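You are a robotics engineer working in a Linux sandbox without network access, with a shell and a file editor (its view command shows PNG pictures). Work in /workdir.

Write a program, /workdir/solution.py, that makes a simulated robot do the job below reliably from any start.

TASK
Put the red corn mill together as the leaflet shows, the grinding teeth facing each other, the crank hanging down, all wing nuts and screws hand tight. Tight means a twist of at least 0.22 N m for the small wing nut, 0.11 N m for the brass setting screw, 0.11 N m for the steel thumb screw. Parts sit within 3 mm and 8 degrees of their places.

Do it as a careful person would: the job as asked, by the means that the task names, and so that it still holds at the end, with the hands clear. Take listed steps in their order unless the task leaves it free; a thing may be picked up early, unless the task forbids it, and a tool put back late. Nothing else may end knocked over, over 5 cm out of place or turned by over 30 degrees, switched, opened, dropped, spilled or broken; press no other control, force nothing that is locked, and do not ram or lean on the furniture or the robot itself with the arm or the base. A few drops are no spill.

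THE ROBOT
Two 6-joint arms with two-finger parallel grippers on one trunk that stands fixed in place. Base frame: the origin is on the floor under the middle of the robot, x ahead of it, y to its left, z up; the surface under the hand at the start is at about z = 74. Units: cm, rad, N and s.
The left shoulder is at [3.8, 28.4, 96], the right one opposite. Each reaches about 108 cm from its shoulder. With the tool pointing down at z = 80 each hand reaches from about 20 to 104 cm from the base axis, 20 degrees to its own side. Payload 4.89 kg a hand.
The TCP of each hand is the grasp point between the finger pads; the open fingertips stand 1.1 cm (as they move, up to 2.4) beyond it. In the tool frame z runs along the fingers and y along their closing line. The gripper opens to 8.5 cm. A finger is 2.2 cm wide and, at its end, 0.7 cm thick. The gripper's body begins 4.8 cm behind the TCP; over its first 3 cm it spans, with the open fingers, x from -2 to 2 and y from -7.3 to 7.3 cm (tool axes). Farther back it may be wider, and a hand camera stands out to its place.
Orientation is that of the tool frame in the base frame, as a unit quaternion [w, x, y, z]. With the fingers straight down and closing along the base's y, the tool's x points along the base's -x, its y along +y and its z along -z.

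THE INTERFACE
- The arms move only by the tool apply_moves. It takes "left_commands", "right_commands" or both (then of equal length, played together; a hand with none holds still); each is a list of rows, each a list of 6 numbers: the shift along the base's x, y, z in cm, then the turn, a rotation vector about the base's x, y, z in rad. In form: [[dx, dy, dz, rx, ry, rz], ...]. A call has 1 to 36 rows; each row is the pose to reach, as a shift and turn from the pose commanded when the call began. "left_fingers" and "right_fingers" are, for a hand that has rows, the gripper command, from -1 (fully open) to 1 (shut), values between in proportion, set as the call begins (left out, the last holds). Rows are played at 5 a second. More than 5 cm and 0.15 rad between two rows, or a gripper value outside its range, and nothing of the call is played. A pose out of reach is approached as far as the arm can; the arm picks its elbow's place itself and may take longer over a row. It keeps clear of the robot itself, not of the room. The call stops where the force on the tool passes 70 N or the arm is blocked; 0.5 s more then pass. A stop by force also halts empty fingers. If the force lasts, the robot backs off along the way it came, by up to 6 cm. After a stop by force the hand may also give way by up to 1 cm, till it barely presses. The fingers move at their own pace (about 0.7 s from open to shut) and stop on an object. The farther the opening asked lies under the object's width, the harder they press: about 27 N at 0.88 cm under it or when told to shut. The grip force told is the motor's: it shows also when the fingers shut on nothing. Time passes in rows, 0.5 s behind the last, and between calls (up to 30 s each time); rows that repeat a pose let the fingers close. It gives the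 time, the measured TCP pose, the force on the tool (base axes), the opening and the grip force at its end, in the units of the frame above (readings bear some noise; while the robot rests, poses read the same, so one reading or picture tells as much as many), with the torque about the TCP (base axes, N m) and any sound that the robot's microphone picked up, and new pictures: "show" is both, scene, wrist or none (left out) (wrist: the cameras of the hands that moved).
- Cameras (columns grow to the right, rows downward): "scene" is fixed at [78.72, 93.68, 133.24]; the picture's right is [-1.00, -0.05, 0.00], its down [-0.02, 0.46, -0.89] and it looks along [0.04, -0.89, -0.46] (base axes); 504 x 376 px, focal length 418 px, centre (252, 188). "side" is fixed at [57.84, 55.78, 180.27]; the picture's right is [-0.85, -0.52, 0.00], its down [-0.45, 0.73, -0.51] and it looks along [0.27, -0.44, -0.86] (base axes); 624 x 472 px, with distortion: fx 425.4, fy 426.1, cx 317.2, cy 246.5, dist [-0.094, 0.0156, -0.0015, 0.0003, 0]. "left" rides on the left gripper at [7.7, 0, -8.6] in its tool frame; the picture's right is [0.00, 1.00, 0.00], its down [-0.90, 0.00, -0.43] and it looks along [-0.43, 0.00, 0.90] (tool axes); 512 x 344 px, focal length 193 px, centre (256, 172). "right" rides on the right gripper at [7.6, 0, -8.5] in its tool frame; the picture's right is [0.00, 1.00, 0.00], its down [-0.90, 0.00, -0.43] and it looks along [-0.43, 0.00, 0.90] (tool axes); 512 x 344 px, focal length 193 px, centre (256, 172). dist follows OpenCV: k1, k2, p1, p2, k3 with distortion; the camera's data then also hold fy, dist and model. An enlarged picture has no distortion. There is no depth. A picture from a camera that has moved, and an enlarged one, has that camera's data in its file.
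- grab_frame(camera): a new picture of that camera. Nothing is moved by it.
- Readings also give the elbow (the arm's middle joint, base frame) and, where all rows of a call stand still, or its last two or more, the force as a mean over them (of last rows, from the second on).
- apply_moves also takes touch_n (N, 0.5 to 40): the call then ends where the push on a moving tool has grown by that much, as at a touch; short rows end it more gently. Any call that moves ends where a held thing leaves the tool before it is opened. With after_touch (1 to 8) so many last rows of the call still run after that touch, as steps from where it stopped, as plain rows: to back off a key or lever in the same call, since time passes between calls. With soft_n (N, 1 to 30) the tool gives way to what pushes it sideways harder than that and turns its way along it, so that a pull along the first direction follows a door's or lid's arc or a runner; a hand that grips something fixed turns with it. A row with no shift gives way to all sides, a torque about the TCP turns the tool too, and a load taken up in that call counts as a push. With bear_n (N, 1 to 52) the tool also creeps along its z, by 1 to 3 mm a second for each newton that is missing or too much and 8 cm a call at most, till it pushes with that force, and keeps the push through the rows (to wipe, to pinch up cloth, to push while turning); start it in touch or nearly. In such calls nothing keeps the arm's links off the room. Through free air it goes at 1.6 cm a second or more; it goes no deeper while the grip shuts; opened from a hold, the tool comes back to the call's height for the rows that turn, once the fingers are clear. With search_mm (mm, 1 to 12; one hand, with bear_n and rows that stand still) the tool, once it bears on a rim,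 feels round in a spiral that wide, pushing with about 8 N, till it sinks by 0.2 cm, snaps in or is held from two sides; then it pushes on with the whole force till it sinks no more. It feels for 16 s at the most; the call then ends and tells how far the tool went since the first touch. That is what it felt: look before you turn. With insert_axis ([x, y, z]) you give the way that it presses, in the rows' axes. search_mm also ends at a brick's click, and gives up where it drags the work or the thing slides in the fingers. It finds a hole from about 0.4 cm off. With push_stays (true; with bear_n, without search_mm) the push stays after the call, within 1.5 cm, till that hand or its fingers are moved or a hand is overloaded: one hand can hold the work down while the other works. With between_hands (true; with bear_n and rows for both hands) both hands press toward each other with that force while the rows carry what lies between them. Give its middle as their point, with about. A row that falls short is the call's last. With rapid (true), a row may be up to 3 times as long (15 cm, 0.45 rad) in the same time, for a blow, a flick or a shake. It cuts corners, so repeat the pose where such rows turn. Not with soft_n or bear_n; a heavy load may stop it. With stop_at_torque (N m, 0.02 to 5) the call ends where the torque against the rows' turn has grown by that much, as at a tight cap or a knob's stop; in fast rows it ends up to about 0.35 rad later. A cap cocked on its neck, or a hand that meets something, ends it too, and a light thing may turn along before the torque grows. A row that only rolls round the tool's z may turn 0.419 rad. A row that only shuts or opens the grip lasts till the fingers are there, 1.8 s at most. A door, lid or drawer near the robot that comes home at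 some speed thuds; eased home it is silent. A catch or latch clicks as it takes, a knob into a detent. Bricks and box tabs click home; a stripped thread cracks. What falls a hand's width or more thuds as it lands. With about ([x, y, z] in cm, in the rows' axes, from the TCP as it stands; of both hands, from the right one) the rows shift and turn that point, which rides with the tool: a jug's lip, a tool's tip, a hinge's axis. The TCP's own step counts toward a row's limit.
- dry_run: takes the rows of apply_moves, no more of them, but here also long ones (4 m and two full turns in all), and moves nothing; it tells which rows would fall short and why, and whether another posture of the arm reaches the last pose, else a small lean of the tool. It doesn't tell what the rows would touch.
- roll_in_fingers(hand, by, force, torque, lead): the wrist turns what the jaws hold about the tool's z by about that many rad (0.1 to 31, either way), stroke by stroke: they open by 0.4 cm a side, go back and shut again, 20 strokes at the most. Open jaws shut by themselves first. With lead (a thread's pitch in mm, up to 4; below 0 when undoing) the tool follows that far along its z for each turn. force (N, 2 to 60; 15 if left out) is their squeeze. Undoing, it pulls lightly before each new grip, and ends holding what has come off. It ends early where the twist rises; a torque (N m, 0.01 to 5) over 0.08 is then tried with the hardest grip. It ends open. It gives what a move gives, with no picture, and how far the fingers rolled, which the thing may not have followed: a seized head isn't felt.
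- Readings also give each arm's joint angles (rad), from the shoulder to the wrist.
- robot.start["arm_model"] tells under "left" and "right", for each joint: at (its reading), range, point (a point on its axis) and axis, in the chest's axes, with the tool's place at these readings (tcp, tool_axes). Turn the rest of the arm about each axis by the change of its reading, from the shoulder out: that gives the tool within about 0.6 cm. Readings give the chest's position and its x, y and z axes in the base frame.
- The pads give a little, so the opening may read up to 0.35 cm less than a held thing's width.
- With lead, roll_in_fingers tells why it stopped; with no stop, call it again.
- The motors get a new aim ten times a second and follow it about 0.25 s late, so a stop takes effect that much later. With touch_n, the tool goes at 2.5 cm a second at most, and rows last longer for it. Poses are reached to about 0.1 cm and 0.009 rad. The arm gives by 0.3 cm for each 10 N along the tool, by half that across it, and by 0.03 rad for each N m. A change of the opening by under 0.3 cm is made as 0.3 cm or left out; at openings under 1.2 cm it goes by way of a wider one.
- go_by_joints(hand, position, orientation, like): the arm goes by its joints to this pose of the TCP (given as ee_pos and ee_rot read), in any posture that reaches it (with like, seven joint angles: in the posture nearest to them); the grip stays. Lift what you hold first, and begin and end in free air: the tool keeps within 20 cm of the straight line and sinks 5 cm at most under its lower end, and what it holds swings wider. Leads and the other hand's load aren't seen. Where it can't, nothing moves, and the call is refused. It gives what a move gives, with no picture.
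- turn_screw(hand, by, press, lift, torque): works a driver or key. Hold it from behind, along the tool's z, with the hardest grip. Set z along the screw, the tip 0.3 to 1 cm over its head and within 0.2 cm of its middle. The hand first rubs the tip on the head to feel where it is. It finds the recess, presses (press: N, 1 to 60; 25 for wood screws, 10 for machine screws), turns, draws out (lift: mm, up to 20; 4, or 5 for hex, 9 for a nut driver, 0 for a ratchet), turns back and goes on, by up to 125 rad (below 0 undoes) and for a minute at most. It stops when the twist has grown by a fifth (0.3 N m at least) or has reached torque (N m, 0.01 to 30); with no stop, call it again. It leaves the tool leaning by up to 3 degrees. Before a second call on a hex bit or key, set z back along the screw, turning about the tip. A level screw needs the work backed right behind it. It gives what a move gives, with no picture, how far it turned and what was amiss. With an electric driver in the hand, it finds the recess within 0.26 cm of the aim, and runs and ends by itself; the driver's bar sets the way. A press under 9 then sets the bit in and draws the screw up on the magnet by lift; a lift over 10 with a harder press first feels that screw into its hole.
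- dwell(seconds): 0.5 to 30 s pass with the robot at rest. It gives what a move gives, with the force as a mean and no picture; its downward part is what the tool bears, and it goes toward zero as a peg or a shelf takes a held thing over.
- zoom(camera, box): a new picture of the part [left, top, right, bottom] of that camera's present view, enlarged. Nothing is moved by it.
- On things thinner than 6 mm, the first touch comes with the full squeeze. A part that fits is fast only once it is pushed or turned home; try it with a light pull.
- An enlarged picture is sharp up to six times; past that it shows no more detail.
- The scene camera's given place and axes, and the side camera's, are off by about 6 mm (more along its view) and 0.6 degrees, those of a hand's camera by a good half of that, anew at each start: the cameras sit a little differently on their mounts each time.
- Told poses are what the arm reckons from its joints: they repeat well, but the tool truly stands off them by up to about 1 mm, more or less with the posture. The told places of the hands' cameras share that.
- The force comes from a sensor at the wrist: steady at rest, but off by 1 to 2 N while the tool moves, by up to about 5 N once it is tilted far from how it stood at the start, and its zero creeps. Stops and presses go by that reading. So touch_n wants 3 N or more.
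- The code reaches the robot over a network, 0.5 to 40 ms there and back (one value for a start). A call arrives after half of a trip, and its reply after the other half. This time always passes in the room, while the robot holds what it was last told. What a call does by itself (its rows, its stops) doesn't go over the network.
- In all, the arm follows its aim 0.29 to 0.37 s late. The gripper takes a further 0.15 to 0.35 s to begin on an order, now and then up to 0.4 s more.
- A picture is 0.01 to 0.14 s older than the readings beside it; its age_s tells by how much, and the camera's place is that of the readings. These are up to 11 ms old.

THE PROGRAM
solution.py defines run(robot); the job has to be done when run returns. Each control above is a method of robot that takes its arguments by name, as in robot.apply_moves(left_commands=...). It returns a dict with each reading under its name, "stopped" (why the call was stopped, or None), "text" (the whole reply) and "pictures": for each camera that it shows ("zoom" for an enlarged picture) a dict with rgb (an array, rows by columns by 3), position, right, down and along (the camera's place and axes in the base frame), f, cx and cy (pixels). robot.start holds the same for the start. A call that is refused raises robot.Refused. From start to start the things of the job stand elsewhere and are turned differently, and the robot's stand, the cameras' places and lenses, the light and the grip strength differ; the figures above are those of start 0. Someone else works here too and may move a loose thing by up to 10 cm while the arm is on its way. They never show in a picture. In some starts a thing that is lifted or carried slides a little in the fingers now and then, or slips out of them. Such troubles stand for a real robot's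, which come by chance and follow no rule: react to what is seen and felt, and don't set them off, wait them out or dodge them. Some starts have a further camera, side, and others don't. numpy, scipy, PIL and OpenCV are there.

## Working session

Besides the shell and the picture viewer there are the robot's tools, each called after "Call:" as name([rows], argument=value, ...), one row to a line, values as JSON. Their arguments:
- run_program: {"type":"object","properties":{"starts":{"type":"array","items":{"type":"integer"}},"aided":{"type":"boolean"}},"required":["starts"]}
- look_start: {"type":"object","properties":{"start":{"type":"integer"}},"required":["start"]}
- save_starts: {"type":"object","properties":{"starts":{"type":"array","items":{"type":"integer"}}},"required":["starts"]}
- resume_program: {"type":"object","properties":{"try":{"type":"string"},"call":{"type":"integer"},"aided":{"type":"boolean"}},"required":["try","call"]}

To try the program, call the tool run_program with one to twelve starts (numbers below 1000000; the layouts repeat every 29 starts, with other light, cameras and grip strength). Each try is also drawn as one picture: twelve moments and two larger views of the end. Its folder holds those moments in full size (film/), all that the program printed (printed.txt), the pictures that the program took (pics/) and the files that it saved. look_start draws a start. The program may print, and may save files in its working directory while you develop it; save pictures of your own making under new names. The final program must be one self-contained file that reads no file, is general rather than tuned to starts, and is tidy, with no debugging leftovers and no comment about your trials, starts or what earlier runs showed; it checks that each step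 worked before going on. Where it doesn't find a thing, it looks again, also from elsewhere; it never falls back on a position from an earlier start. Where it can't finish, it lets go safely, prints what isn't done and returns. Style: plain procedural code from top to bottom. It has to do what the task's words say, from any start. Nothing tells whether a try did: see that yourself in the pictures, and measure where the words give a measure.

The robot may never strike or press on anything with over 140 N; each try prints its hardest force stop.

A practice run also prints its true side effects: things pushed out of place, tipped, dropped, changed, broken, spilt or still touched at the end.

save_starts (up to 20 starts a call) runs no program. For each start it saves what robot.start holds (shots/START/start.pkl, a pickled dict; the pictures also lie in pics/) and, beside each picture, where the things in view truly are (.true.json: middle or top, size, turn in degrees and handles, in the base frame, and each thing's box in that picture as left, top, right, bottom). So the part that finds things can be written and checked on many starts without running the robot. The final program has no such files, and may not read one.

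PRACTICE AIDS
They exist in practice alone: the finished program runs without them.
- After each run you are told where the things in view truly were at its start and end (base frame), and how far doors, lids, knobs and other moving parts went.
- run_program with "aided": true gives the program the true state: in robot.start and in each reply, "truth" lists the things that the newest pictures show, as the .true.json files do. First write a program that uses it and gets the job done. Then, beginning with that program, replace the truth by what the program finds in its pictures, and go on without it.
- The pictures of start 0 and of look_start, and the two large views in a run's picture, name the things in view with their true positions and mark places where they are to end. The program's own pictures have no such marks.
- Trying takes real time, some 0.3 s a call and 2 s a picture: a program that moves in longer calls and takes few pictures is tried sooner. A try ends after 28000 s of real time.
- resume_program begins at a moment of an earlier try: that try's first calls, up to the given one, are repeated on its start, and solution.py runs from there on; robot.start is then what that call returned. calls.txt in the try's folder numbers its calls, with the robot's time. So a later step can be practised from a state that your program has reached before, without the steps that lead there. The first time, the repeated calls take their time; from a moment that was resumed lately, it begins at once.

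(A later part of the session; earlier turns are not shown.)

```bash
cd /workdir; cat src/e_see.py src/f_find.py
```

```text
# ---------------------------------------------------------------- looking and measuring

def told_pose(raw):
    return aim(raw["position"], raw["along"], raw["right"])


def camera(hand):
    return tool(hand) @ hands[hand]["mount"] @ hands[hand]["lens"]


@cache
def gripper_shape(opening, boxes=10):
    return shape(*[solid for box in gripper_boxes(opening)[:boxes] for solid in mirrored(block(*box), 1)])


def plain_view(hand, points):
    """Where points show in a hand's plain picture, and that picture's size."""
    plain = link["robot"].start["pictures"][hand]
    size = vec(*plain["rgb"].shape[1::-1])
    lens = {"f": plain["f"], "centre": vec(plain["cx"], plain["cy"])}
    return np.clip(pixels(lens, apply(inv(camera(hand)), points)), 0, size), size


def enlarged(hand, corner, size):
    return call("zoom", camera=hand, box=np.r_[corner, corner + size].tolist())["pictures"]["zoom"]


def as_picture(hand, raw):
    grippers = [(gripper_shape(round(width(h) + 0.1, 1), 7 if h == hand else 10), inv(camera(hand)) @ tool(h))
                for h in hands]
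    return {**prepared(raw), "hand": hand, "told": told_pose(raw), "grippers": grippers}


def snapshot(hand, points):
    """An enlarged picture of what a hand's camera sees round some points."""
    at, size = plain_view(hand, points)
    half = size * np.clip((np.ptp(at, axis=0) / size).max() / 2 + 0.025, 1 / 12, 0.5)
    middle = np.clip((at.min(0) + at.max(0)) / 2, half, size - half)
    return as_picture(hand, enlarged(hand, middle - half, 2 * half))


def panorama(hand):
    """A large picture of what a hand's camera sees above the gripper's body, joined from four-fold enlargements."""
    tile = vec(*link["robot"].start["pictures"][hand]["rgb"].shape[1::-1]) / 4
    tiles = [[enlarged(hand, tile * (column, row), tile) for column in range(4)] for row in range(3)]
    return as_picture(hand, {**tiles[0][0], "rgb": np.vstack([np.hstack([t["rgb"] for t in row]) for row in tiles])})


def eye(picture):
    return picture["told"] @ hands[picture["hand"]]["lens"]


def blockers(picture, name):
    """The fingers and the other things that could hide a part of a thing, with their poses in the camera's frame."""
    view = inv(eye(picture))
    return picture["grippers"] + [(SHAPES[thing], view @ T) for thing, T in where.items()
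                                  if thing not in (name, "backdrop")]


def nudge(x):
    return pose(x[:3], x[3:6])


def edge_maps(picture, slack):
    """For eight directions, how much likelier than round about an edge lies within slack pixels; and the maps' scale.

    Edges that are known to belong to other things do not count."""
    scale = 2 ** -max(0, np.round(2 * np.log2(slack / 2)) / 2)
    if scale not in picture["maps"]:
        image = cv2.resize(picture["image"], None, fx=scale, fy=scale, interpolation=cv2.INTER_AREA)
        gx, gy = cv2.Sobel(image, -1, 1, 0) / 4, cv2.Sobel(image, -1, 0, 1) / 4
        xx, xy, yy = (gx * gx).sum(2), (gx * gy).sum(2), (gy * gy).sum(2)
        strength, direction = (xx + yy) / (xx + yy + 30), np.arctan2(2 * xy, xx - yy) / 2
        cross = cv2.getStructuringElement(cv2.MORPH_CROSS, (3, 3))
        maps = [cv2.dilate(strength * np.cos(direction - np.float32(k * np.pi / 8)) ** 12, cross) for k in range(8)]
        maps = np.pad([m - 0.7 * cv2.blur(m, (21, 21)) for m in maps], ((0, 0), (1, 1), (1, 1)))
        if "known" in picture:
            maps -= np.maximum(edge_maps(picture["known"], slack)[0], 0)
        picture["maps"][scale] = maps
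    return picture["maps"][scale], scale


def slopes_of(points, frame):
    """How points move with each of three shifts along and three turns about a frame's axes (6 x points x 3)."""
    axes = frame[:3, :3].T[:, None]
    return np.r_[np.broadcast_to(axes, (3, *points.shape)), np.cross(axes, points - frame[:3, 3])]


def match(picture, name, T, frame, changes, step, hiders=()):
    """How well a thing's outline lies on a picture's edges, to within about step, for many changes of its pose."""
    view = inv(eye(picture))
    per_cm = picture["f"] / max(apply(view @ T, SHAPES[name]["points"])[:, 2].mean(), 3)
    points, directions = outline(picture, SHAPES[name], view @ T, hiders, max(2, 0.5 * step * per_cm), margin=-500)
    if len(points) < 8:
        return np.zeros(len(changes))
    some = np.linspace(0, len(points) - 1, min(len(points), 80)).astype(int)
    normal = edge_frames(picture, view @ T, points[some], directions[some])[1]
    bins = np.round(np.arctan2(normal[:, 1], normal[:, 0]) * 8 / np.pi).astype(np.int32) % 8
    maps, scale = edge_maps(picture, 0.7 * step * per_cm)
    seen = apply(view @ T, points[some])
    x, y, z = np.float32(changes) @ np.float32(slopes_of(seen, view @ frame).transpose(2, 0, 1)) + np.float32(seen.T[:, None])
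    z = np.float32(picture["f"] * scale) / np.maximum(z, 1)
    middle = np.float32((picture["centre"] + 0.5) * scale + 1)
    column = np.clip(x * z + middle[0], 0, maps.shape[2] - 1).astype(np.int32)
    row = np.clip(y * z + middle[1], 0, maps.shape[1] - 1).astype(np.int32)
    return maps.ravel()[(bins * maps.shape[1] + row) * maps.shape[2] + column].sum(1) / (len(some) + 8)


def home_in(name, placed, frame, pictures, spread):
    """Tries many changes of a pose in ever narrower boxes; gives the best one and how well it matches."""
    chance, x, box = np.random.default_rng(1), np.zeros(6), 2.5 * spread
    sway = np.linalg.norm(slopes_of(apply(placed(x), SHAPES[name]["points"]), frame), axis=2).mean(1)
    hiders = [blockers(picture, name) for picture in pictures]
    while True:
        step = max((box * sway).max() / 3.5, 0.09)
        changes = np.r_[np.zeros((1, 6)), chance.triangular(-1, 0, 1, (4000, 6)) * box * 1.3]
        scores = np.mean([match(picture, name, placed(x), moved(frame, frame[:3, :3] @ x[:3]), changes, step, hidden_by)
                          for picture, hidden_by in zip(pictures, hiders)], 0)
        best = (scores - 0.003 * (((x + changes) / spread) ** 2).sum(1)).argmax()
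        x = x + changes[best]
        if step < 0.1:
            return x, scores[best]
        box = np.minimum(box, 0.6 * (box * sway).max() / sway)


def measure(name, guess, pictures, spread, frame=None):
    """Finds the pose near a guess at which a thing's outline lies best on the pictures' edges.

    spread tells how far off the guess may be along and about the frame's axes. Also gives the share of the outline
    that is found in each picture, and how well it matches over all."""
    frame, spread = guess if frame is None else frame, vec(*spread)

    def placed(x):
        return frame @ nudge(x) @ inv(frame) @ guess

    x, score = home_in(name, placed, frame, pictures, spread)
    sags = np.repeat([0.0013 * distance(eye(picture), guess) for picture in pictures], 2) * (len(pictures) > 1) + 1e-5
    x, stiffness = np.r_[x, 0 * sags], np.r_[spread, sags] ** -2
    for search in (0.12, 0.08, 0.05, 0.03, 0.01, 0.01):
        matrix, pull, found = np.diag(stiffness), -x * stiffness, []
        for k, picture in enumerate(pictures):
            view = shift(*x[6 + 2 * k:8 + 2 * k]) @ inv(eye(picture))
            seen = view @ placed(x)
            points, directions = outline(picture, SHAPES[name], seen, blockers(picture, name))
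            if len(points) < 12:
                found.append(0.4)
                continue
            at, normal = edge_frames(picture, seen, points, directions)
            points = apply(seen, points)
            reach_px = max(2, search * picture["f"] / points[:, 2].mean())
            offset, strength = edge_offsets(picture, at, normal, reach_px)
            moves = np.zeros((len(x), *points.shape))
            moves[:6] = slopes_of(points, view @ moved(frame, frame[:3, :3] @ x[:3]))
            moves[6 + 2 * k:8 + 2 * k] = np.eye(2, 3)[:, None]
            slopes = ((pixels(picture, points + 1e-4 * moves) - at) * normal).sum(2) / 1e-4
            weight = strength ** 2 / (strength ** 2 + 16) / (1 + (2.5 * offset / reach_px) ** 2) ** 2 / 4
            matrix += (slopes * weight) @ slopes.T
            pull += slopes @ (weight * offset)
            found.append((np.sum((np.abs(offset) < 1.3) & (strength > 2)) + 2) / (len(points) + 5))
        x = x + np.linalg.solve(matrix, pull)
    return placed(x), found, score


def view_poses(hand, point, direction, away, sides):
    """Tool poses from which the camera sees a point along a direction, above the fingers."""
    lens = hands[hand]["mount"] @ hands[hand]["lens"]
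    place = vec(*point) - unit(direction) * away
    return [aim(place, direction, np.cross(direction, side)) @ spin(X, -0.2) @ inv(lens) for side in sides]


def go_to_any(hand, targets, later=()):
    """Travels to the first of some tool poses that is within reach and clear of everything."""
    around = surroundings(hand, later=later)
    for target in targets:
        q = reach(hand, target)
        if q is not None and clearance(hand, q, width(hand), around, load_points(hand)) > 1.5:
            way = free_way(hand, target)
            if way:
                return follow(hand, way)
    raise NoWay(f"the {hand} hand finds no place to look from")


def unhidden(name, place):
    """The share of a thing that no other thing hides from a place."""
    others = [apply(T, SHAPES[thing]["triangles"]) for thing, T in where.items() if thing not in (name, "backdrop")]
    view = inv(aim(place, where[name][:3, 3] - place, X + Y))
    points = points_of(name)
    return 1 - hidden(apply(view, points[::len(points) // 40 + 1]), apply(view, np.concatenate(others)), 0.3).mean()


def look_at(hand, name, across=0 * Z, along=0 * Z, margin=0.0):
    """A picture of a thing from where it shows well, if possible across one line of sight and along another."""
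    middle, options = middle_of(name, where[name]), []
    for turn in turns(Z, 12):
        for slope in (0.45, 0.8, 1.8):
            direction = apply(turn, unit((1, 0, -slope)))
            score = (2 * unhidden(name, middle - direction * 20) + 0.2 * direction[0] - 0.3 * (slope < 0.5)
                     - (direction @ across) ** 2 + (direction @ along) ** 2)
            options += [(score - 0.04 * away, direction, away + radius_of(name)) for away in (15, 22, 30)]
    options.sort(key=lambda option: -option[0])
    go_to_any(hand, (T for _, direction, away in options for T in view_poses(hand, middle, direction, away, [-Z, Z])))
    return snapshot(hand, np.concatenate([points_of(name) + margin * corner for corner in grid([-1] * 3, [1] * 3, 2)]))


# ---------------------------------------------------------------- finding things

TABLE = vec(60, -58), vec(110, 48)  # the corners of the part of the table that the hands can work on
STATIONS = [((84, 6), (0.45, -0.3, -1), 58), ((92, 14), (0.2, -0.1, -1), 49)]  # the point seen, the way, how far


@cache
def rests(name):
    """The poses in which a part can lie still on a flat top, and the one in which it is laid out."""
    middle = middle_of(name, shift())
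    faces = ConvexHull(SHAPES[name]["triangles"].reshape(-1, 3) - middle).equations
    steady = ((-faces[:, :3] * faces[:, 3:]) @ faces[:, :3].T + faces[:, 3]).max(1) < 0.01
    alike = turns(PARTS[name]["axis"], 72) if name in NEARLY_ROUND else PARTS[name]["turns"]
    poses = [LAID_OUT[name]]
    for face in sorted(faces[steady], key=lambda face: -face[3]):
        T = inv(aim(middle - face[:3] * face[3], -face[:3], X + 0.6 * Y + 0.3 * Z))
        if not any(abs(T[2, 3] - U[2, 3]) < 0.4 and (T @ turn)[2, :3] @ U[2, :3] > 0.97
                   for U in poses for turn in alike):
            poses.append(T)
    return poses


def turned_round(name, poses):
    """Resting poses in steps round the vertical."""
    return [turn @ T for T in poses
            for turn in turns(Z, 1 if name in NEARLY_ROUND and abs(T[2, :3] @ PARTS[name]["axis"]) > 0.99 else 36)]


@cache
def tumbled(name):
    """Poses in which a part is turned every which way and just touches a flat top."""
    poses = [pose(turn=turn) for turn in Rotation.random(500, random_state=0).as_rotvec()]
    return [moved(T, -apply(T, SHAPES[name]["points"])[:, 2].min() * Z) for T in poses]


def coarseness(name):
    return np.clip(radius_of(name) / 11, 0.25, 0.9)


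def candidates(name, poses, pictures, low, high, heights=(0, 1)):
    """The likeliest poses of a thing that rests in one of some ways over a rectangle of the table, best first."""
    step, count = coarseness(name), np.ceil((high - low) / 26.1)
    cell = (high - low) / count
    changes = np.concatenate([np.pad(grid(-cell / 2, cell / 2, step), ((0, 0), (0, 4))) + (0, 0, z, 0, 0, 0)
                              for z in heights]).astype(np.float32)
    options = []
    for middle in low + (grid((0, 0), count - 1, 1) + 0.5) * cell:
        for rest in poses:
            T = moved(rest, (*middle - middle_of(name, rest)[:2], link["table"]))
            scores = np.mean([match(picture, name, T, shift(), changes, step) for picture in pictures], 0)
            for _ in range(3):
                best = scores.argmax()
                options.append((scores[best], moved(T, changes[best, :3])))
                scores[np.abs(changes[:, 0] - changes[best, 0]) + np.abs(changes[:, 1] - changes[best, 1]) < 2.5] = -1
    return [T for _, T in sorted(options, key=lambda option: -option[0])]


def near(name, poses, pictures, place, fineness):
    """The likeliest poses of a part that rests in one of some ways round a place, on the table or on other things."""
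    reach_out, height = 2.5 + radius_of(name) / 5, place[2] - link["table"]
    heights = np.arange(max(height - radius_of(name) - 1, 0), max(height, 2) + 0.5, max(fineness, coarseness(name)))
    return candidates(name, poses, pictures, place[:2] - reach_out, place[:2] + reach_out, heights)


def best_fits(name, guesses, pictures, tilt=0.02, count=8):
    """Measures the first few guesses that differ and are not where other things are. The best fit comes first."""
    step, tried, fits = coarseness(name), [], []
    others = [points_of(thing) for thing in where if thing in (*SEATS, "mill") and thing != name]
    taken = cKDTree(np.concatenate([np.zeros((1, 3)), *others]))
    for T in guesses:
        free = np.mean(taken.query(apply(T, SHAPES[name]["points"]), distance_upper_bound=1)[0] < 0.35) < 0.2
        if free and all(distance(T, U) > 1.5 * step or angle(T, U) > 0.3 for U in tried):
            tried.append(T)
            spread = (step / 2, step / 2, step / 2 + tilt, tilt, tilt, max(tilt, 0.06))
            fits.append(measure(name, T, pictures, spread, pose(middle_of(name, T))))
            if len(fits) == count:
                break
    return sorted(fits, key=lambda fit: -fit[2])


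def spot(name, poses, pictures):
    return best_fits(name, candidates(name, turned_round(name, poses), pictures, *TABLE), pictures)


def overview(station):
    """Pictures of the table from both hands, which stand at a pair of stations with their fingers open."""
    point, direction, away = station
    for hand, side in SIDE.items():
        point_here = vec(point[0], point[1] * side, link["table"])
        go_to_any(hand, (T for farther in (0, -5, 5) for T in view_poses(
            hand, point_here, vec(*direction) * (1, side, 1), away + farther, [-X, side * Y, -side * Y])))
        set_fingers(hand, 8.5)
    return [panorama(hand) for hand in hands]


def note_known(picture, earlier):
    """Notes what is known in a picture: the parts, the hands, and all that an earlier one from its place shows."""
    view, image = inv(eye(picture)), np.zeros_like(picture["image"])
    if earlier:
        corners = [(x, y, link["table"] + 1) for x in (70, 95) for y in (-20, 20)]
        at = [np.float32(pixels(p, apply(inv(eye(p)), corners))) for p in (earlier, picture)]
        image = cv2.warpPerspective(earlier["image"], cv2.getPerspectiveTransform(*at), image.shape[1::-1])
    covered = np.zeros(image.shape[:2], np.uint8)
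    for form, seen in picture["grippers"] + [(SHAPES[name], view @ where[name]) for name in SEATS if name in where]:
        for triangle in pixels(picture, apply(seen, form["triangles"])):
            cv2.fillConvexPoly(covered, np.int32(triangle), 1)
    covered = cv2.dilate(covered, np.ones((15, 15))) > 0
    image[covered] = picture["image"][covered]
    picture["known"] = {"image": image, "maps": {}}


def fresh_places(name, pictures, count):
    """The places on the table and on the mill at which the pictures agree in showing unknown edges, best first."""
    on_table = np.pad(grid(*TABLE, 0.7), ((0, 0), (0, 1)), constant_values=link["table"] + 1.5)
    mill = np.concatenate([points_of(thing)[::4] for thing in where if thing in (*SEATS, "mill")])
    places = np.r_[on_table, mill[mill[:, 2] > link["table"] + 15] + Z]
    scores = np.zeros(len(places))
    for picture in pictures:
        maps, scale = edge_maps(picture, 4)
        blur = min(radius_of(name), 5) * picture["f"] * scale / 90
        fresh = cv2.GaussianBlur(np.maximum(maps.max(0) - 0.25, 0), (0, 0), blur)
        at = np.float32(pixels(picture, apply(inv(eye(picture)), places)) * scale + 1)
        scores += np.sqrt(cv2.remap(fresh, at[None], None, cv2.INTER_LINEAR)[0])
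    for _ in range(count):
        place = places[scores.argmax()]
        scores[np.linalg.norm(places - place, axis=1) < 2.5 + radius_of(name) / 2] = -1
        yield place


def suspects(name):
    """Looks over the whole table, and yields poses of unknown things that are like a part, the most like it first."""
    pictures = [picture for station in STATIONS for picture in overview(station)]
    for picture, earlier in zip(pictures, link.get("first pictures", [None] * len(pictures))):
        note_known(picture, earlier)
    fits = []
    for place in fresh_places(name, pictures, 16):
        guesses = near(name, turned_round(name, rests(name)), pictures, place, 1)
        fits += best_fits(name, guesses, pictures, 0.04, 2)[:1]
    yield from [T for T, _, _ in sorted(fits, key=lambda fit: -fit[2])[:6]]


def with_teeth_in_front(picture, T):
    """The ring's pose, turned over if need be: on the face with the teeth the brightness flickers."""
    front = (eye(picture) - T)[:3, 3] @ T[:3, 1] > 0
    circle = np.array([apply(turn, (3.4, 0.69 * front, 0)) for turn in turns(Y, 400)])
    at = pixels(picture, apply(inv(eye(picture)) @ T, circle))
    light = cv2.remap(picture["image"][..., 0], np.float32(at[None]), None, cv2.INTER_LINEAR)[0]
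    flicker = np.percentile(np.abs(light[4:] - light[:-4]) / (light[4:] + light[:-4] + 6), 40)
    return T if (flicker > 0.032) == front else T @ shift(y=0.69) @ spin(Z, np.pi)


def evidence(picture, name, T):
    """How much more of a thing's outline is found in a picture than missed."""
    seen = inv(eye(picture)) @ T
    points, directions = outline(picture, SHAPES[name], seen, blockers(picture, name), gap=1.5)
    if not len(points):
        return 0
    offset, strength = edge_offsets(picture, *edge_frames(picture, seen, points, directions), 3)
    return np.sum(strength / (strength + 3) * np.exp(-(offset / 1.5) ** 2) - 0.35)


def best_turn(name, T, pictures, expected):
    """A part's pose, turned about its axis or over till the details fit best; in doubt, as expected."""
    singles = [measure(name, T, [picture], [0.05] * 3 + [0.01] * 3)[0] for picture in pictures]

    def merit(turn):
        likely = 15 * np.exp(50 * ((T @ turn)[:3, 2] @ expected[:3, 2] - 1))
        return likely + sum(evidence(picture, name, U @ turn) for picture, U in zip(pictures, singles))

    if name == "thimble":
        return T @ max([shift(), shift(z=1.62) @ spin(X, np.pi)], key=merit)
    return T if name in ROUND else T @ max(turns(PARTS[name]["axis"], 72), key=merit)


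def closest_fit(name, guesses, pictures):
    """How clearly a part shows in close pictures near one of some guesses, and its pose."""
    fits = best_fits(name, guesses, pictures, 0.08, 16)
    fits = best_fits(name, [best_turn(name, fit[0], pictures, guesses[0]) for fit in fits[:3]], pictures, 0.03)
    if not fits:
        return 0, None
    T = best_turn(name, max(fits, key=lambda fit: np.mean(fit[1]) + fit[2])[0], pictures, guesses[0])
    T, found, score = measure(name, T, pictures, [0.05] * 3 + [0.012] * 3)
    return np.mean(found) + score, with_teeth_in_front(pictures[0], T) if name == "ring" else T


def inspect(name, T):
    """Looks closely at where a part may be. Gives how clearly it shows there, and how it lies."""
    where[name] = T
    at_mill = near_its_seat(name)
    hand = PARTS[name]["hand"] if at_mill else "left" if T[1, 3] > 0 else "right"
    face = 1.5 * T[:3, :3] @ PARTS[name]["axis"] * (name in ("ring", "disc", "thimble"))
    margin = 1 + radius_of(name) / 6
    guesses = [T] + [moved(nearest_seat(name), way_out(name) * way)
                     for way in np.arange(0, PARTS[name]["standoff"], 0.5) if at_mill]
    try:
        park(other(hand))
        pictures = [look_at(hand, name, 0 * Z, face, margin)]
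        pictures.append(look_at(hand, name, 1.3 * eye(pictures[0])[:3, 2], face, margin))
    except NoWay:
        return 0, None
    finally:
        del where[name]
    best = closest_fit(name, sorted(guesses, key=lambda U: distance(U, T)), pictures)
    for poses in (turned_round(name, rests(name)), tumbled(name)):
        if best[0] < 1.2:
            guesses = [T, *near(name, poses, pictures, middle_of(name, T), 1 / 3)]
            best = max(best, closest_fit(name, guesses, pictures), key=lambda fit: fit[0])
    return best


def find(name, likely):
    """Inspects some likely poses of a part and then other places, till it shows clearly; else the best fit counts."""
    where.pop(name, None)
    best = 0.75, None
    for T in chain(likely, suspects(name)):
        best = max(best, inspect(name, T), key=lambda fit: fit[0])
        if best[0] > 1.07:
            break
    if best[1] is None:
        raise Setback(f"the {name} is not to be seen")
    where[name] = best[1]
    x, y, z = apply(inv(where["mill"]), points_of(name)).T
    where["backdrop"] = where["mill"] @ shift(x=np.max((x - 8 - (z + 16.5) * 0.55) * (y > -8), initial=0))


def place_mill(T):
    where.update(mill=T, board=T, backdrop=T)
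    link["table"] = T[2, 3] - 16.5


def calibrate(pictures):
    """Works out the mill's pose, and how the cameras truly sit on the hands, from how the mill shows in pictures."""
    mill, points = where["mill"], SHAPES["mill"]["points"]
    points = points[points[:, 2] > -4][::40]
    for picture in pictures:
        if "mill" not in picture:
            T, found, _ = measure("mill", mill, [picture], [0.5] * 3 + [0.015] * 3, mill @ shift(y=-4))
            picture["mill"] = pixels(picture, apply(inv(eye(picture)) @ T, points)) if found[0] > 0.55 else None
    pictures = [picture for picture in pictures if picture["mill"] is not None]
    spread = np.r_[2, 2, 2, 0.01, 0.01, 0.1, ([0.35] * 3 + [0.006] * 3) * 2, [0.04] * 3 * len(pictures)]

    def misfit(x):
        lenses = {"left": nudge(x[6:12]), "right": nudge(x[12:18])}
        errors = [pixels(p, apply(inv(moved(p["told"], sag) @ lenses[p["hand"]]) @ mill @ nudge(x), points)) - p["mill"]
                  for p, sag in zip(pictures, x[18:].reshape(-1, 3))]
        return np.r_[np.ravel(errors), x / spread]

    x = least_squares(misfit, 0 * spread, x_scale=spread).x
    hands["left"]["lens"], hands["right"]["lens"] = nudge(x[6:12]), nudge(x[12:18])
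    place_mill(mill @ nudge(x))
    return [picture["hand"] for picture in pictures]


def find_mill(pictures):
    """Finds the mill in pictures of the table, and checks the cameras against it."""
    for picture in pictures:
        fits = spot("mill", [shift(z=16.5)], [picture])
        if fits and fits[0][2] > 0.25:
            break
    else:
        raise Setback("the mill is not to be seen")
    place_mill(fits[0][0])
    calibrate(pictures)
    views, body = list(pictures), points_of("mill")
    sights = [((0.8, -0.5, -0.8), -Y), ((0.1, -0.35, -1), -X), ((0.25, -1, -0.55), Y), ((0.5, -0.7, -0.55), Z)]
    for hand, side in SIDE.items():
        for direction, up in np.array(sights) * (1, side, 1):
            go_to_any(hand, [T for away in (24, 28, 33)
                             for T in view_poses(hand, apply(where["mill"], (0, -4, 1)), direction, away, [up, Z, -X])])
            views.append(snapshot(hand, body[body[:, 2] > where["mill"][2, 3] - 4]))
        park(hand)
    if min(map(calibrate(views).count, hands)) < 3:
        raise Setback("the mill does not show clearly")


def note_holder(name):
    """A part that stands as it does in its holder tells where that holder is."""
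    level = np.abs((where[name] - moved(LAID_OUT[name], (link["table"] + 1) * Z))[2]).max() < 0.4
    if level and name + " holder" in SHAPES:
        where[name + " holder"] = where[name]


def survey():
    """Finds the mill and all its parts, and keeps the pictures to compare later ones with."""
    where.clear()
    high, near_by = (overview(station) for station in STATIONS)
    find_mill(high)
    for name, rest in LAID_OUT.items():
        fits = spot(name, [rest], high)
        if fits and fits[0][2] > 0.25:
            where[name] = fits[0][0]
            note_holder(name)
    for name, rest in LAID_OUT.items():
        if name not in where:
            find(name, [T for T, _, _ in spot(name, [rest], high + near_by)[:3]])
        elif name == "ring":
            find(name, [where[name]])
        note_holder(name)
    link["first pictures"] = high + near_by
```

```bash
cd /workdir; cat src/g_handle.py src/h_fit.py
```

```text
# ---------------------------------------------------------------- taking, handing over and letting go

def opening_for(thickness, slack=1.4):
    return float(np.clip(thickness + slack, 1 + slack, 8.5))


@cache
def final_grips(name):
    """The grips in which a part can be put on: the tool's pose in the part's frame, the thickness, and a merit."""
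    return [(turn @ T, thickness, -0.1 * rank) for rank, (T, thickness) in enumerate(PARTS[name]["grips"])
            for turn in PARTS[name]["turns"]]


@cache
def spare_grips(name):
    """All the grips round a part's pinches in which only the pads touch it."""
    points, grips = SHAPES[name]["points"], []
    for point, closing, thickness in PARTS[name]["pinches"]:
        frame = aim(point, closing, PARTS[name]["axis"] + 0.001 * vec(*point)) @ spin(X, np.pi / 2)
        states = [(0, thickness + 0.25)] + [(way, opening_for(thickness)) for way in (0, 2, 5)]
        for turn in (a @ b for a in turns(Y, 24) for b in turns(Z, 2)):
            for depth in (0.2, 0.5, 0.9):
                T = frame @ turn @ shift(z=depth - fingertip(thickness))
                if all(gripper_gaps(back(T, way), opening, points).min() > 0.02 for way, opening in states):
                    merit = 0.8 * depth - 0.1 * np.linalg.norm(point - points.mean(0))
                    grips += [(alike @ T, thickness, merit) for alike in PARTS[name]["turns"]]
    return grips


def rough_grips(name):
    """Grips on any bit of a resting part that has two opposite sides; they only do to move it to a better place."""
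    points, grips = SHAPES[name]["points"], []
    for lean, around, roll in product((0, 0.35, 0.7, 1), turns(Z, 8), turns(Z, 12)):
        frame = inv(where[name]) @ pose(middle_of(name, where[name])) @ around @ spin(X, np.pi - lean) @ roll
        x, y, z = apply(inv(frame), points).T
        for middle, depth in product(np.linspace(x.min(), x.max(), 5), (0.5, 0.9, 1.4)):
            strip = np.abs(x - middle) < 1.1
            tips = z[strip].min(initial=99) + depth
            held = strip & (z < tips)
            firm = held & (z < tips - 0.25) & (np.abs(x - middle) < 0.9)
            if firm.any() and np.ptp(y[held]) < min(np.ptp(y[firm]) + 0.1, 7.5):
                sides = [np.c_[x, z][held & (np.abs(y - end) < 0.1)].mean(0) for end in (y[held].min(), y[held].max())]
                thickness, skew = np.ptp(y[held]), np.linalg.norm(sides[0] - sides[1])
                if thickness > 0.3 and skew < 0.5 * thickness:
                    T = frame @ shift(middle, y[held].min() + thickness / 2, tips - fingertip(thickness))
                    grips.append((T, thickness, 0.5 * depth - skew - 0.2 * abs(middle)))
    return grips


def fit_together(a, b):
    """Whether two grippers can hold a part at once, and either can come and go while the other holds it."""
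    def clear(held, T, opening):
        one, two = (held[0], round(held[1], 1)), (T, round(opening, 1))
        return all(gripper_gaps(*u, apply(v[0], gripper_shape(v[1])["points"])).min() > 0.15
                   for u, v in ((one, two), (two, one)))

    return a[0][:3, 2] @ b[0][:3, 2] < 0.3 and clear(a, *b[:2]) and all(
        clear(held, back(T, way), opening_for(thickness))
        for way in (0, 2.5, 5) for held, (T, thickness, _) in ((a, b), (b, a)))


def leads_to(grips):
    """A test for whether the other hand can take over from a grip in one of some grips."""
    return lambda grip: any(fit_together(grip, then) for then in grips)


@cache
def passing_grips(name):
    """Some of the spare grips from which the other hand can take over in a final grip."""
    grips = spare_grips(name)
    some = np.random.default_rng(0).permutation(len(grips))[:200]
    return list(filter(leads_to(final_grips(name)), (grips[k] for k in some)))


def choices(name):
    """The ways of taking a part, the most direct first: the hand, its grips, a test for them, and the tries they get."""
    own = PARTS[name]["hand"]
    return [(own, final_grips(name), bool, 2),
            (other(own), spare_grips(name), leads_to(final_grips(name)), 0),
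            (own, spare_grips(name), lambda grip: leads_to(passing_grips(name))(grip), 0)]


def least_comfort(hand, states, around):
    """The least comfort of some (tool pose, opening) pairs; it gives up at the first that will not do."""
    least = np.inf
    for T, opening in states:
        least = min(least, comfort(hand, T, opening, around))
        if least < 0.5:
            return -np.inf
    return least


def on_its_way(name):
    """Whether a part is between its standoff and its seat."""
    before, beside, askew = off_seat(name)
    return -0.6 < before < PARTS[name]["standoff"] + 0.2 and beside < 0.9 and askew < 0.5


def best_grasp(name, hand, grips, useful, slack):
    """The grip that suits best for taking a part from where it rests, or None."""
    around, options = surroundings(hand, [name], alone=True), []
    away = way_out(name) if on_its_way(name) else Z
    for grip in sorted(grips, key=lambda grip: (where[name] @ grip[0])[:3, 2] @ away - grip[2]):
        T, opening = where[name] @ grip[0], opening_for(grip[1], slack)
        states = [(T, grip[1]), (T, opening), (back(T, 2), opening), (back(T, 5), opening)]
        score = least_comfort(hand, [*states, (moved(T, 2 * away), grip[1])], around) if T[2, 2] < 0.2 else -np.inf
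        if score > 0 and useful(grip):
            options.append((score + grip[2], grip))
            if len(options) == 40:
                break
    return max(options, key=lambda option: option[0], default=(0, None))[1]


def plan_pick(name):
    """The hand that takes a part from where it rests, its grip, how far it opens, and the tries that the grip gets."""
    def straddles(grip):
        return gripper_gaps(grip[0], grip[1] + 0.5, SHAPES[name]["points"]).min() > 0

    makeshift = ((hand, spare_grips(name) + rough_grips(name), straddles, -2) for hand in hands)
    for hand, grips, useful, tries in chain(choices(name), makeshift):
        for slack in (1.4, 0.6):
            grip = best_grasp(name, hand, grips, useful, slack)
            if grip:
                return hand, grip, opening_for(grip[1], slack), tries
    raise Setback(f"there is no room to take the {name}")


def see_lying(name, pictures, doubt):
    """Measures a resting part; it has to show in the newest picture."""
    spread = (doubt, doubt, 0.08, 0.015, 0.015, 0.05)
    T, found, _ = measure(name, where[name], pictures, spread, pose(middle_of(name, where[name])))
    if found[-1] < 0.3:
        raise Setback(f"the {name} is not where it was")
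    where[name] = T


def close_on(hand, name, grip, tries):
    opening = width(hand)
    set_fingers(hand, 0)
    if width(hand) < 0.18 or (abs(width(hand) - grip[1]) > 0.35 and tries >= 0):
        set_fingers(hand, opening)
        raise Setback(f"the {name} is not between the fingers")
    hands[hand].update(load=name, grip=inv(grip[0]), tries=tries)


def let_go(hand, opening, way=5):
    hands[hand]["load"] = None
    glide(hand, [tool(hand)])
    set_fingers(hand, opening)
    go(hand, back(tool(hand), way), speed=1.5)


def pick_up(name):
    """Takes a part from where it rests, with whichever hand can. Gives that hand."""
    hand, grip, opening, tries = plan_pick(name)
    park(other(hand))
    set_fingers(hand, opening)
    lens = back(where[name] @ grip[0], 5) @ hands[hand]["mount"]
    pictures = [look_at(hand, name, unit((where[name] - lens)[:3, 3]))]
    see_lying(name, pictures, 0.25)
    travel(hand, back(where[name] @ grip[0], 5))
    pictures.append(snapshot(hand, points_of(name)))
    see_lying(name, pictures, 0.15)
    go(hand, where[name] @ grip[0], speed=0.5, touch_n=8)
    see_lying(name, [snapshot(hand, points_of(name))], 0.03)
    close_on(hand, name, grip, tries)
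    withdraw(hand)
    return hand


def withdraw(hand):
    """Takes a load that has just been gripped off what it rests on; if it holds fast, it is let go."""
    name, start = hands[hand]["load"], tool(hand)
    if on_its_way(name):
        target = moved(start, way_out(name) * (PARTS[name]["standoff"] + 0.5 - off_seat(name)[0]))
        if glide(hand, [target], speed=0.5, touch_n=25):
            let_go(hand, opening_for(width(hand)))
            raise Setback(f"the {name} does not come off")
    else:
        free = comfort(hand, moved(start, 4 * Z), width(hand), surroundings(hand)) > 2
        go(hand, moved(start, (4 if free else 2) * Z), speed=1)


def see_grip(hand, pictures, doubt):
    """Measures where a load truly is; the last picture is its own hand's. Tells whether it sits as it did."""
    name = hands[hand]["load"]
    true_tool = pictures[-1]["told"] @ inv(hands[hand]["mount"])
    guess, tips = true_tool @ hands[hand]["grip"], true_tool @ shift(z=1.5)
    fits = [measure(name, guess, pictures, (doubt, 0.1, doubt, 0.02, doubt / 4, 0.02), tips)]
    if np.mean(fits[0][1]) < 0.66:
        slides = [tips @ pose((0, 0, z), a * Y) @ inv(tips) @ guess for z in (0, 1) for a in np.linspace(-1, 1, 9)]
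        fits += [measure(name, T, pictures, (0.4, 0.1, 0.4, 0.03, 0.08, 0.03), tips) for T in slides]
    T, found, _ = max(fits, key=lambda fit: np.mean(fit[1]) + fit[2] + 0.04 * (fit is fits[0]))
    if np.mean(found) < 0.45:
        raise Setback(f"the {name} does not show between the fingers")
    where[name] = T = best_turn(name, T, pictures, T) if name == "thimble" else T
    slid = np.linalg.norm(apply(T @ inv(guess), tips[:3, 3]) - tips[:3, 3]) > 0.15 or angle(T, guess) > 0.06
    if slid:
        hands[hand]["grip"] = inv(true_tool) @ T
    return not slid


def best_meeting(giver, held, grip):
    """The pose of a load at which the other hand takes it over most easily in some grip, and how easily."""
    name, taker = hands[giver]["load"], other(giver)
    line = (held[0] - grip[0])[:3, 2] * SIDE[giver]
    centred = inv(aim((held[0] + grip[0])[:3, 3] / 2, line, X + 0.6 * Y + 0.3 * Z))
    arounds = {hand: surroundings(hand, [name], alone=True) for hand in hands}
    best = -np.inf, None
    for rank, offset in enumerate(((-12, 0, 8), (-15, 0, 13), (-21, 0, 20))):
        for turn in (spin(Z, a) @ BACKWARD @ turn for a in (0, 0.45, -0.45) for turn in turns(Z, 12)):
            T = pose(where["mill"][:3, 3] + offset) @ turn @ centred
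            score = 4.1 - 0.5 * rank
            for hand, (U, _, _) in ((taker, grip), (giver, held)):
                if score > best[0]:
                    states = [(back(T @ U, way), 8.5) for way in (0, 15, 7)]
                    score = min(score, least_comfort(hand, states, arounds[hand]))
            if score > best[0]:
                around = surroundings(taker, [name], [T @ held[0]], alone=True)
                room = clearance(giver, reach(giver, T @ held[0]), held[1], arounds[giver], load_points(giver))
                if room > 2 and comfort(taker, back(T @ grip[0], 15), 8.5, around) > 2:
                    best = score, T
    return best


def plan_hand_over(giver):
    """Where the other hand takes over a load, in which grip, and the tries that this grip gets. None if it cannot."""
    name = hands[giver]["load"]
    held = inv(hands[giver]["grip"]), width(giver), 0
    for hand, grips, useful, tries in choices(name):
        options = []
        for grip in sorted(grips, key=lambda grip: 0.5 * held[0][:3, 2] @ grip[0][:3, 2] - grip[2]):
            if hand != giver and fit_together(held, grip) and useful(grip):
                score, T = best_meeting(giver, held, grip)
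                options.append((score + grip[2], T, grip, tries))
                if score > 4 or len(options) == 12:
                    break
        if any(option[1] is not None for option in options):
            return max(options, key=lambda option: option[0])[1:]
    return None


def hand_over(giver, meeting, grip, tries):
    """Passes a load to the other hand."""
    name, taker = hands[giver]["load"], other(giver)
    park(taker)
    travel(giver, meeting @ inv(hands[giver]["grip"]))
    set_fingers(taker, opening_for(grip[1]))
    travel(taker, back(where[name] @ grip[0], 15))
    for way, doubt in ((9, 0.35), (4, 0.15)):
        go(taker, back(where[name] @ grip[0], way), speed=1.5)
        see_grip(giver, [snapshot(hand, points_of(name)) for hand in (taker, giver)], doubt)
        if not fit_together((inv(hands[giver]["grip"]), width(giver), 0), grip):
            raise Setback(f"the {name} has slid in the fingers")
    go(taker, where[name] @ grip[0], speed=0.5, touch_n=8)
    close_on(taker, name, grip, tries)
    let_go(giver, opening_for(width(giver)), 15)
    park(giver)


def put_down(hand):
    """Lowers a load onto a free part of the table and lets go of it."""
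    around, load = surroundings(hand, alone=True), load_points(hand)
    tall = cKDTree(around[0].data[around[0].data[:, 2] > link["table"] + 1.3, :2])
    options = []
    for T in (tool(hand), parking(hand)):
        points = apply(T, load)
        for place in grid((70, -30), (90, 35), 2.5):
            offset = np.r_[place - points[:, :2].mean(0), link["table"] + 4 - points[:, 2].min()]
            if least_comfort(hand, [(moved(T, offset - way * Z), 5) for way in (0, 2.5)], around) > 0:
                room = min(tall.query(points[:, :2] + offset[:2])[0].min(), 6)
                options.append((room - np.linalg.norm(place - (80, 15 * SIDE[hand])) / 10, moved(T, offset)))
    if not options:
        raise Setback(f"there is no room to put down the {hands[hand]['load']}")
    target = max(options, key=lambda option: option[0])[1]
    park(other(hand))
    travel(hand, target)
    glide(hand, [moved(target, -4.5 * Z)], speed=0.4, touch_n=5)
    let_go(hand, opening_for(width(hand)))


def holder():
    """The hand that holds a part, or None."""
    return next((hand for hand in hands if hands[hand]["load"]), None)


def bring_into_grip(name):
    """Gets a part into the hand that puts it on, in a grip that will do: if need be by way of the other hand."""
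    for _ in range(5):
        hand = holder() or pick_up(name)
        if hands[hand]["tries"] > 0:
            return
        plan = hands[hand]["tries"] > -2 and plan_hand_over(hand)
        if plan:
            hand_over(hand, *plan)
        else:
            put_down(hand)
            find(name, [where[name]])
    raise Setback(f"the {name} does not come into a grip that will do")


# ---------------------------------------------------------------- putting parts on

def watch(hand, name, later):
    """Takes the free hand to where its camera looks at a part's seat, clear of the other hand's later poses."""
    side = -SIDE[hand]
    point = seat_of(name)[:3, 3] + 2 * side * Y
    directions = vec((0.15, 0.35, -1), (0.4, 0.45, -1), (0.7, 0.6, -1), (0.3, 0.9, -1), (0.4, 1, -0.6), (0.2, 1, -0.3))
    go_to_any(hand, (T for direction in directions * (1, side, 1) for away in (25, 29)
                     for T in view_poses(hand, point, direction, away, [side * Y, -X, X, Z])), later)


def registered(hand, name):
    """A picture of a part at the mill, with the camera's pose corrected by how the part's carrier shows in it."""
    carrier, seat = CARRIERS.get(name, "mill"), seat_of(name)
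    body = points_of(carrier)
    gaps = np.linalg.norm(body - seat[:3, 3], axis=1)
    picture = snapshot(hand, np.r_[points_of(name), body[gaps < gaps.min() + 3.5]])
    seen = measure(carrier, where[carrier], [picture], [0.06] * 3 + [0.001] * 3, seat)[0]
    picture["told"] = where[carrier] @ inv(seen) @ picture["told"]
    return picture


def both_views(name):
    hand = PARTS[name]["hand"]
    return [registered(other(hand), name), registered(hand, name)]


def look_again(name):
    """Measures a part that has been let go at the mill. Gives how far its hand truly stands off its told place."""
    hand, pictures = PARTS[name]["hand"], both_views(name)
    spread = (0.15, 0.15, 0.15, *(0.03 + 0.04 * np.abs(PARTS[name]["axis"])))
    T, found, _ = measure(name, where[name], pictures, spread)
    if max(found) < 0.45:
        raise Setback(f"the {name} does not show on the mill")
    where[name] = T
    return (pictures[1]["told"] @ inv(hands[hand]["mount"]) - tool(hand))[:3, 3]


def easiest_way_in(name):
    """The tool's pose on the seated part that is easiest with the present grip, and a pose behind it."""
    part, out = PARTS[name], way_out(name)
    hand, around = part["hand"], surroundings(part["hand"], alone=True)
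    options = []
    for rank, turn in enumerate(part["turns"]):
        home = seat_of(name) @ turn @ inv(hands[hand]["grip"])
        score = min(comfort(hand, moved(home, out * way), width(hand), around)
                    for way in (max(part["depth"], 0) + 0.2, part["standoff"] + 1))
        options.append((min(score, 4.2 if name in ROUND else 2) - 0.001 * rank, home))
    score, home = max(options, key=lambda option: option[0])
    if score < -1:
        raise Setback(f"there is no room to put on the {name} as it is held")
    return [home, back(home, 6)]


def line_up(name):
    """Brings the held part before its seat. Gives the tool's pose with the part seated."""
    hand, standoff, out = PARTS[name]["hand"], PARTS[name]["standoff"], way_out(name)
    for _ in range(4):
        poses = best_stroke(name, inv(hands[hand]["grip"])) if name in THREADS else easiest_way_in(name)
        seat = poses[0] @ hands[hand]["grip"]
        travel(hand, moved(poses[0], out * (standoff + 1)))
        watch(other(hand), name, poses)
        for doubt in (0.35, 0.15):
            if not see_grip(hand, both_views(name), doubt):
                break
            home = (pose((seat - where[name])[:3, 3]) if name in THREADS else seat @ inv(where[name])) @ hands[hand]["goal"]
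            go(hand, moved(home, out * standoff), speed=1)
        else:
            return home
    raise Setback(f"the {name} keeps sliding in the fingers")


def feel_way_in(hand, out):
    """Lets a held part that has met a rim feel round in a small spiral till it sinks in."""
    play(hand, [hands[hand]["goal"]] * 2, bear_n=8, search_mm=4, insert_axis=(-out).tolist())
    hands[hand]["goal"] = tool(hand)


def push_to(hand, home, out, depth, force=10, short=0.25):
    """Pushes along the way in, down to a depth before home (below zero: beyond it) or till something resists.

    It may end short by so much."""
    def stuck():
        return (tool(hand) - home)[:3, 3] @ out > max(depth, 0) + short

    glide(hand, [moved(home, out * depth)], speed=force / 30, touch_n=force)
    if stuck() and hands[hand]["load"]:
        feel_way_in(hand, out)
    if stuck():
        raise Setback(f"the {hand} hand meets resistance too early")


def set_on(name):
    """Takes the held part as far toward its seat as its grip allows, and lets go of it."""
    part, out = PARTS[name], way_out(name)
    hand, home = part["hand"], line_up(name)
    if name in THREADS:
        start_thread(name, home)
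    elif name == "auger":
        push_to(hand, home, out, 12, 15)
        see_grip(hand, both_views(name), 0.15)
        push_to(hand, nearest_seat(name) @ inv(where[name]) @ hands[hand]["goal"], out, part["depth"], 15)
    else:
        push_to(hand, home, out, part["depth"])
    let_go(hand, width(hand) + part["slack"], 3 if name == "yoke" or name in THREADS else 5)


def push_auger_home():
    """A new grip on the auger's square takes it the rest of the way."""
    hand, out = PARTS["auger"]["hand"], way_out("auger")
    look_again("auger")
    grip = leaning((0, 1.85, 0), 0.9, X, (-35,), (Y,), 1.6)[0]
    home, before = seat_of("auger") @ grip[0], off_seat("auger")[0]
    grip = inv(nearest_seat("auger")) @ home, grip[1]
    set_fingers(hand, 3.2)
    travel(hand, back(where["auger"] @ grip[0], 4))
    go(hand, where["auger"] @ grip[0], speed=0.5, touch_n=8)
    close_on(hand, "auger", grip, 0)
    home = moved(home, np.cross(out, np.cross((where["auger"] - seat_of("auger"))[:3, 3], out)))
    go(hand, moved(home, out * before), speed=0.5)
    push_to(hand, home, out, -0.5, 15)
    let_go(hand, 3)


def push_yoke_home():
    """There is no room for a finger behind a seated yoke, so the back of a finger pushes it the last bit."""
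    hand, out = PARTS["yoke"]["hand"], way_out("yoke")
    press = seat_of("yoke") @ leaning((0, 2.12, 0), 0.3, Y, (-20,), (-X,), 0)[0][0]
    set_fingers(hand, 0)
    travel(hand, back(moved(press, out * 1.8), 3))
    go(hand, moved(press, out * 1.8), speed=1)
    push_to(hand, press, out, -0.4)
    go(hand, moved(press, out), back(moved(press, out), 5), speed=1)
    where["yoke"] = nearest_seat("yoke")
```

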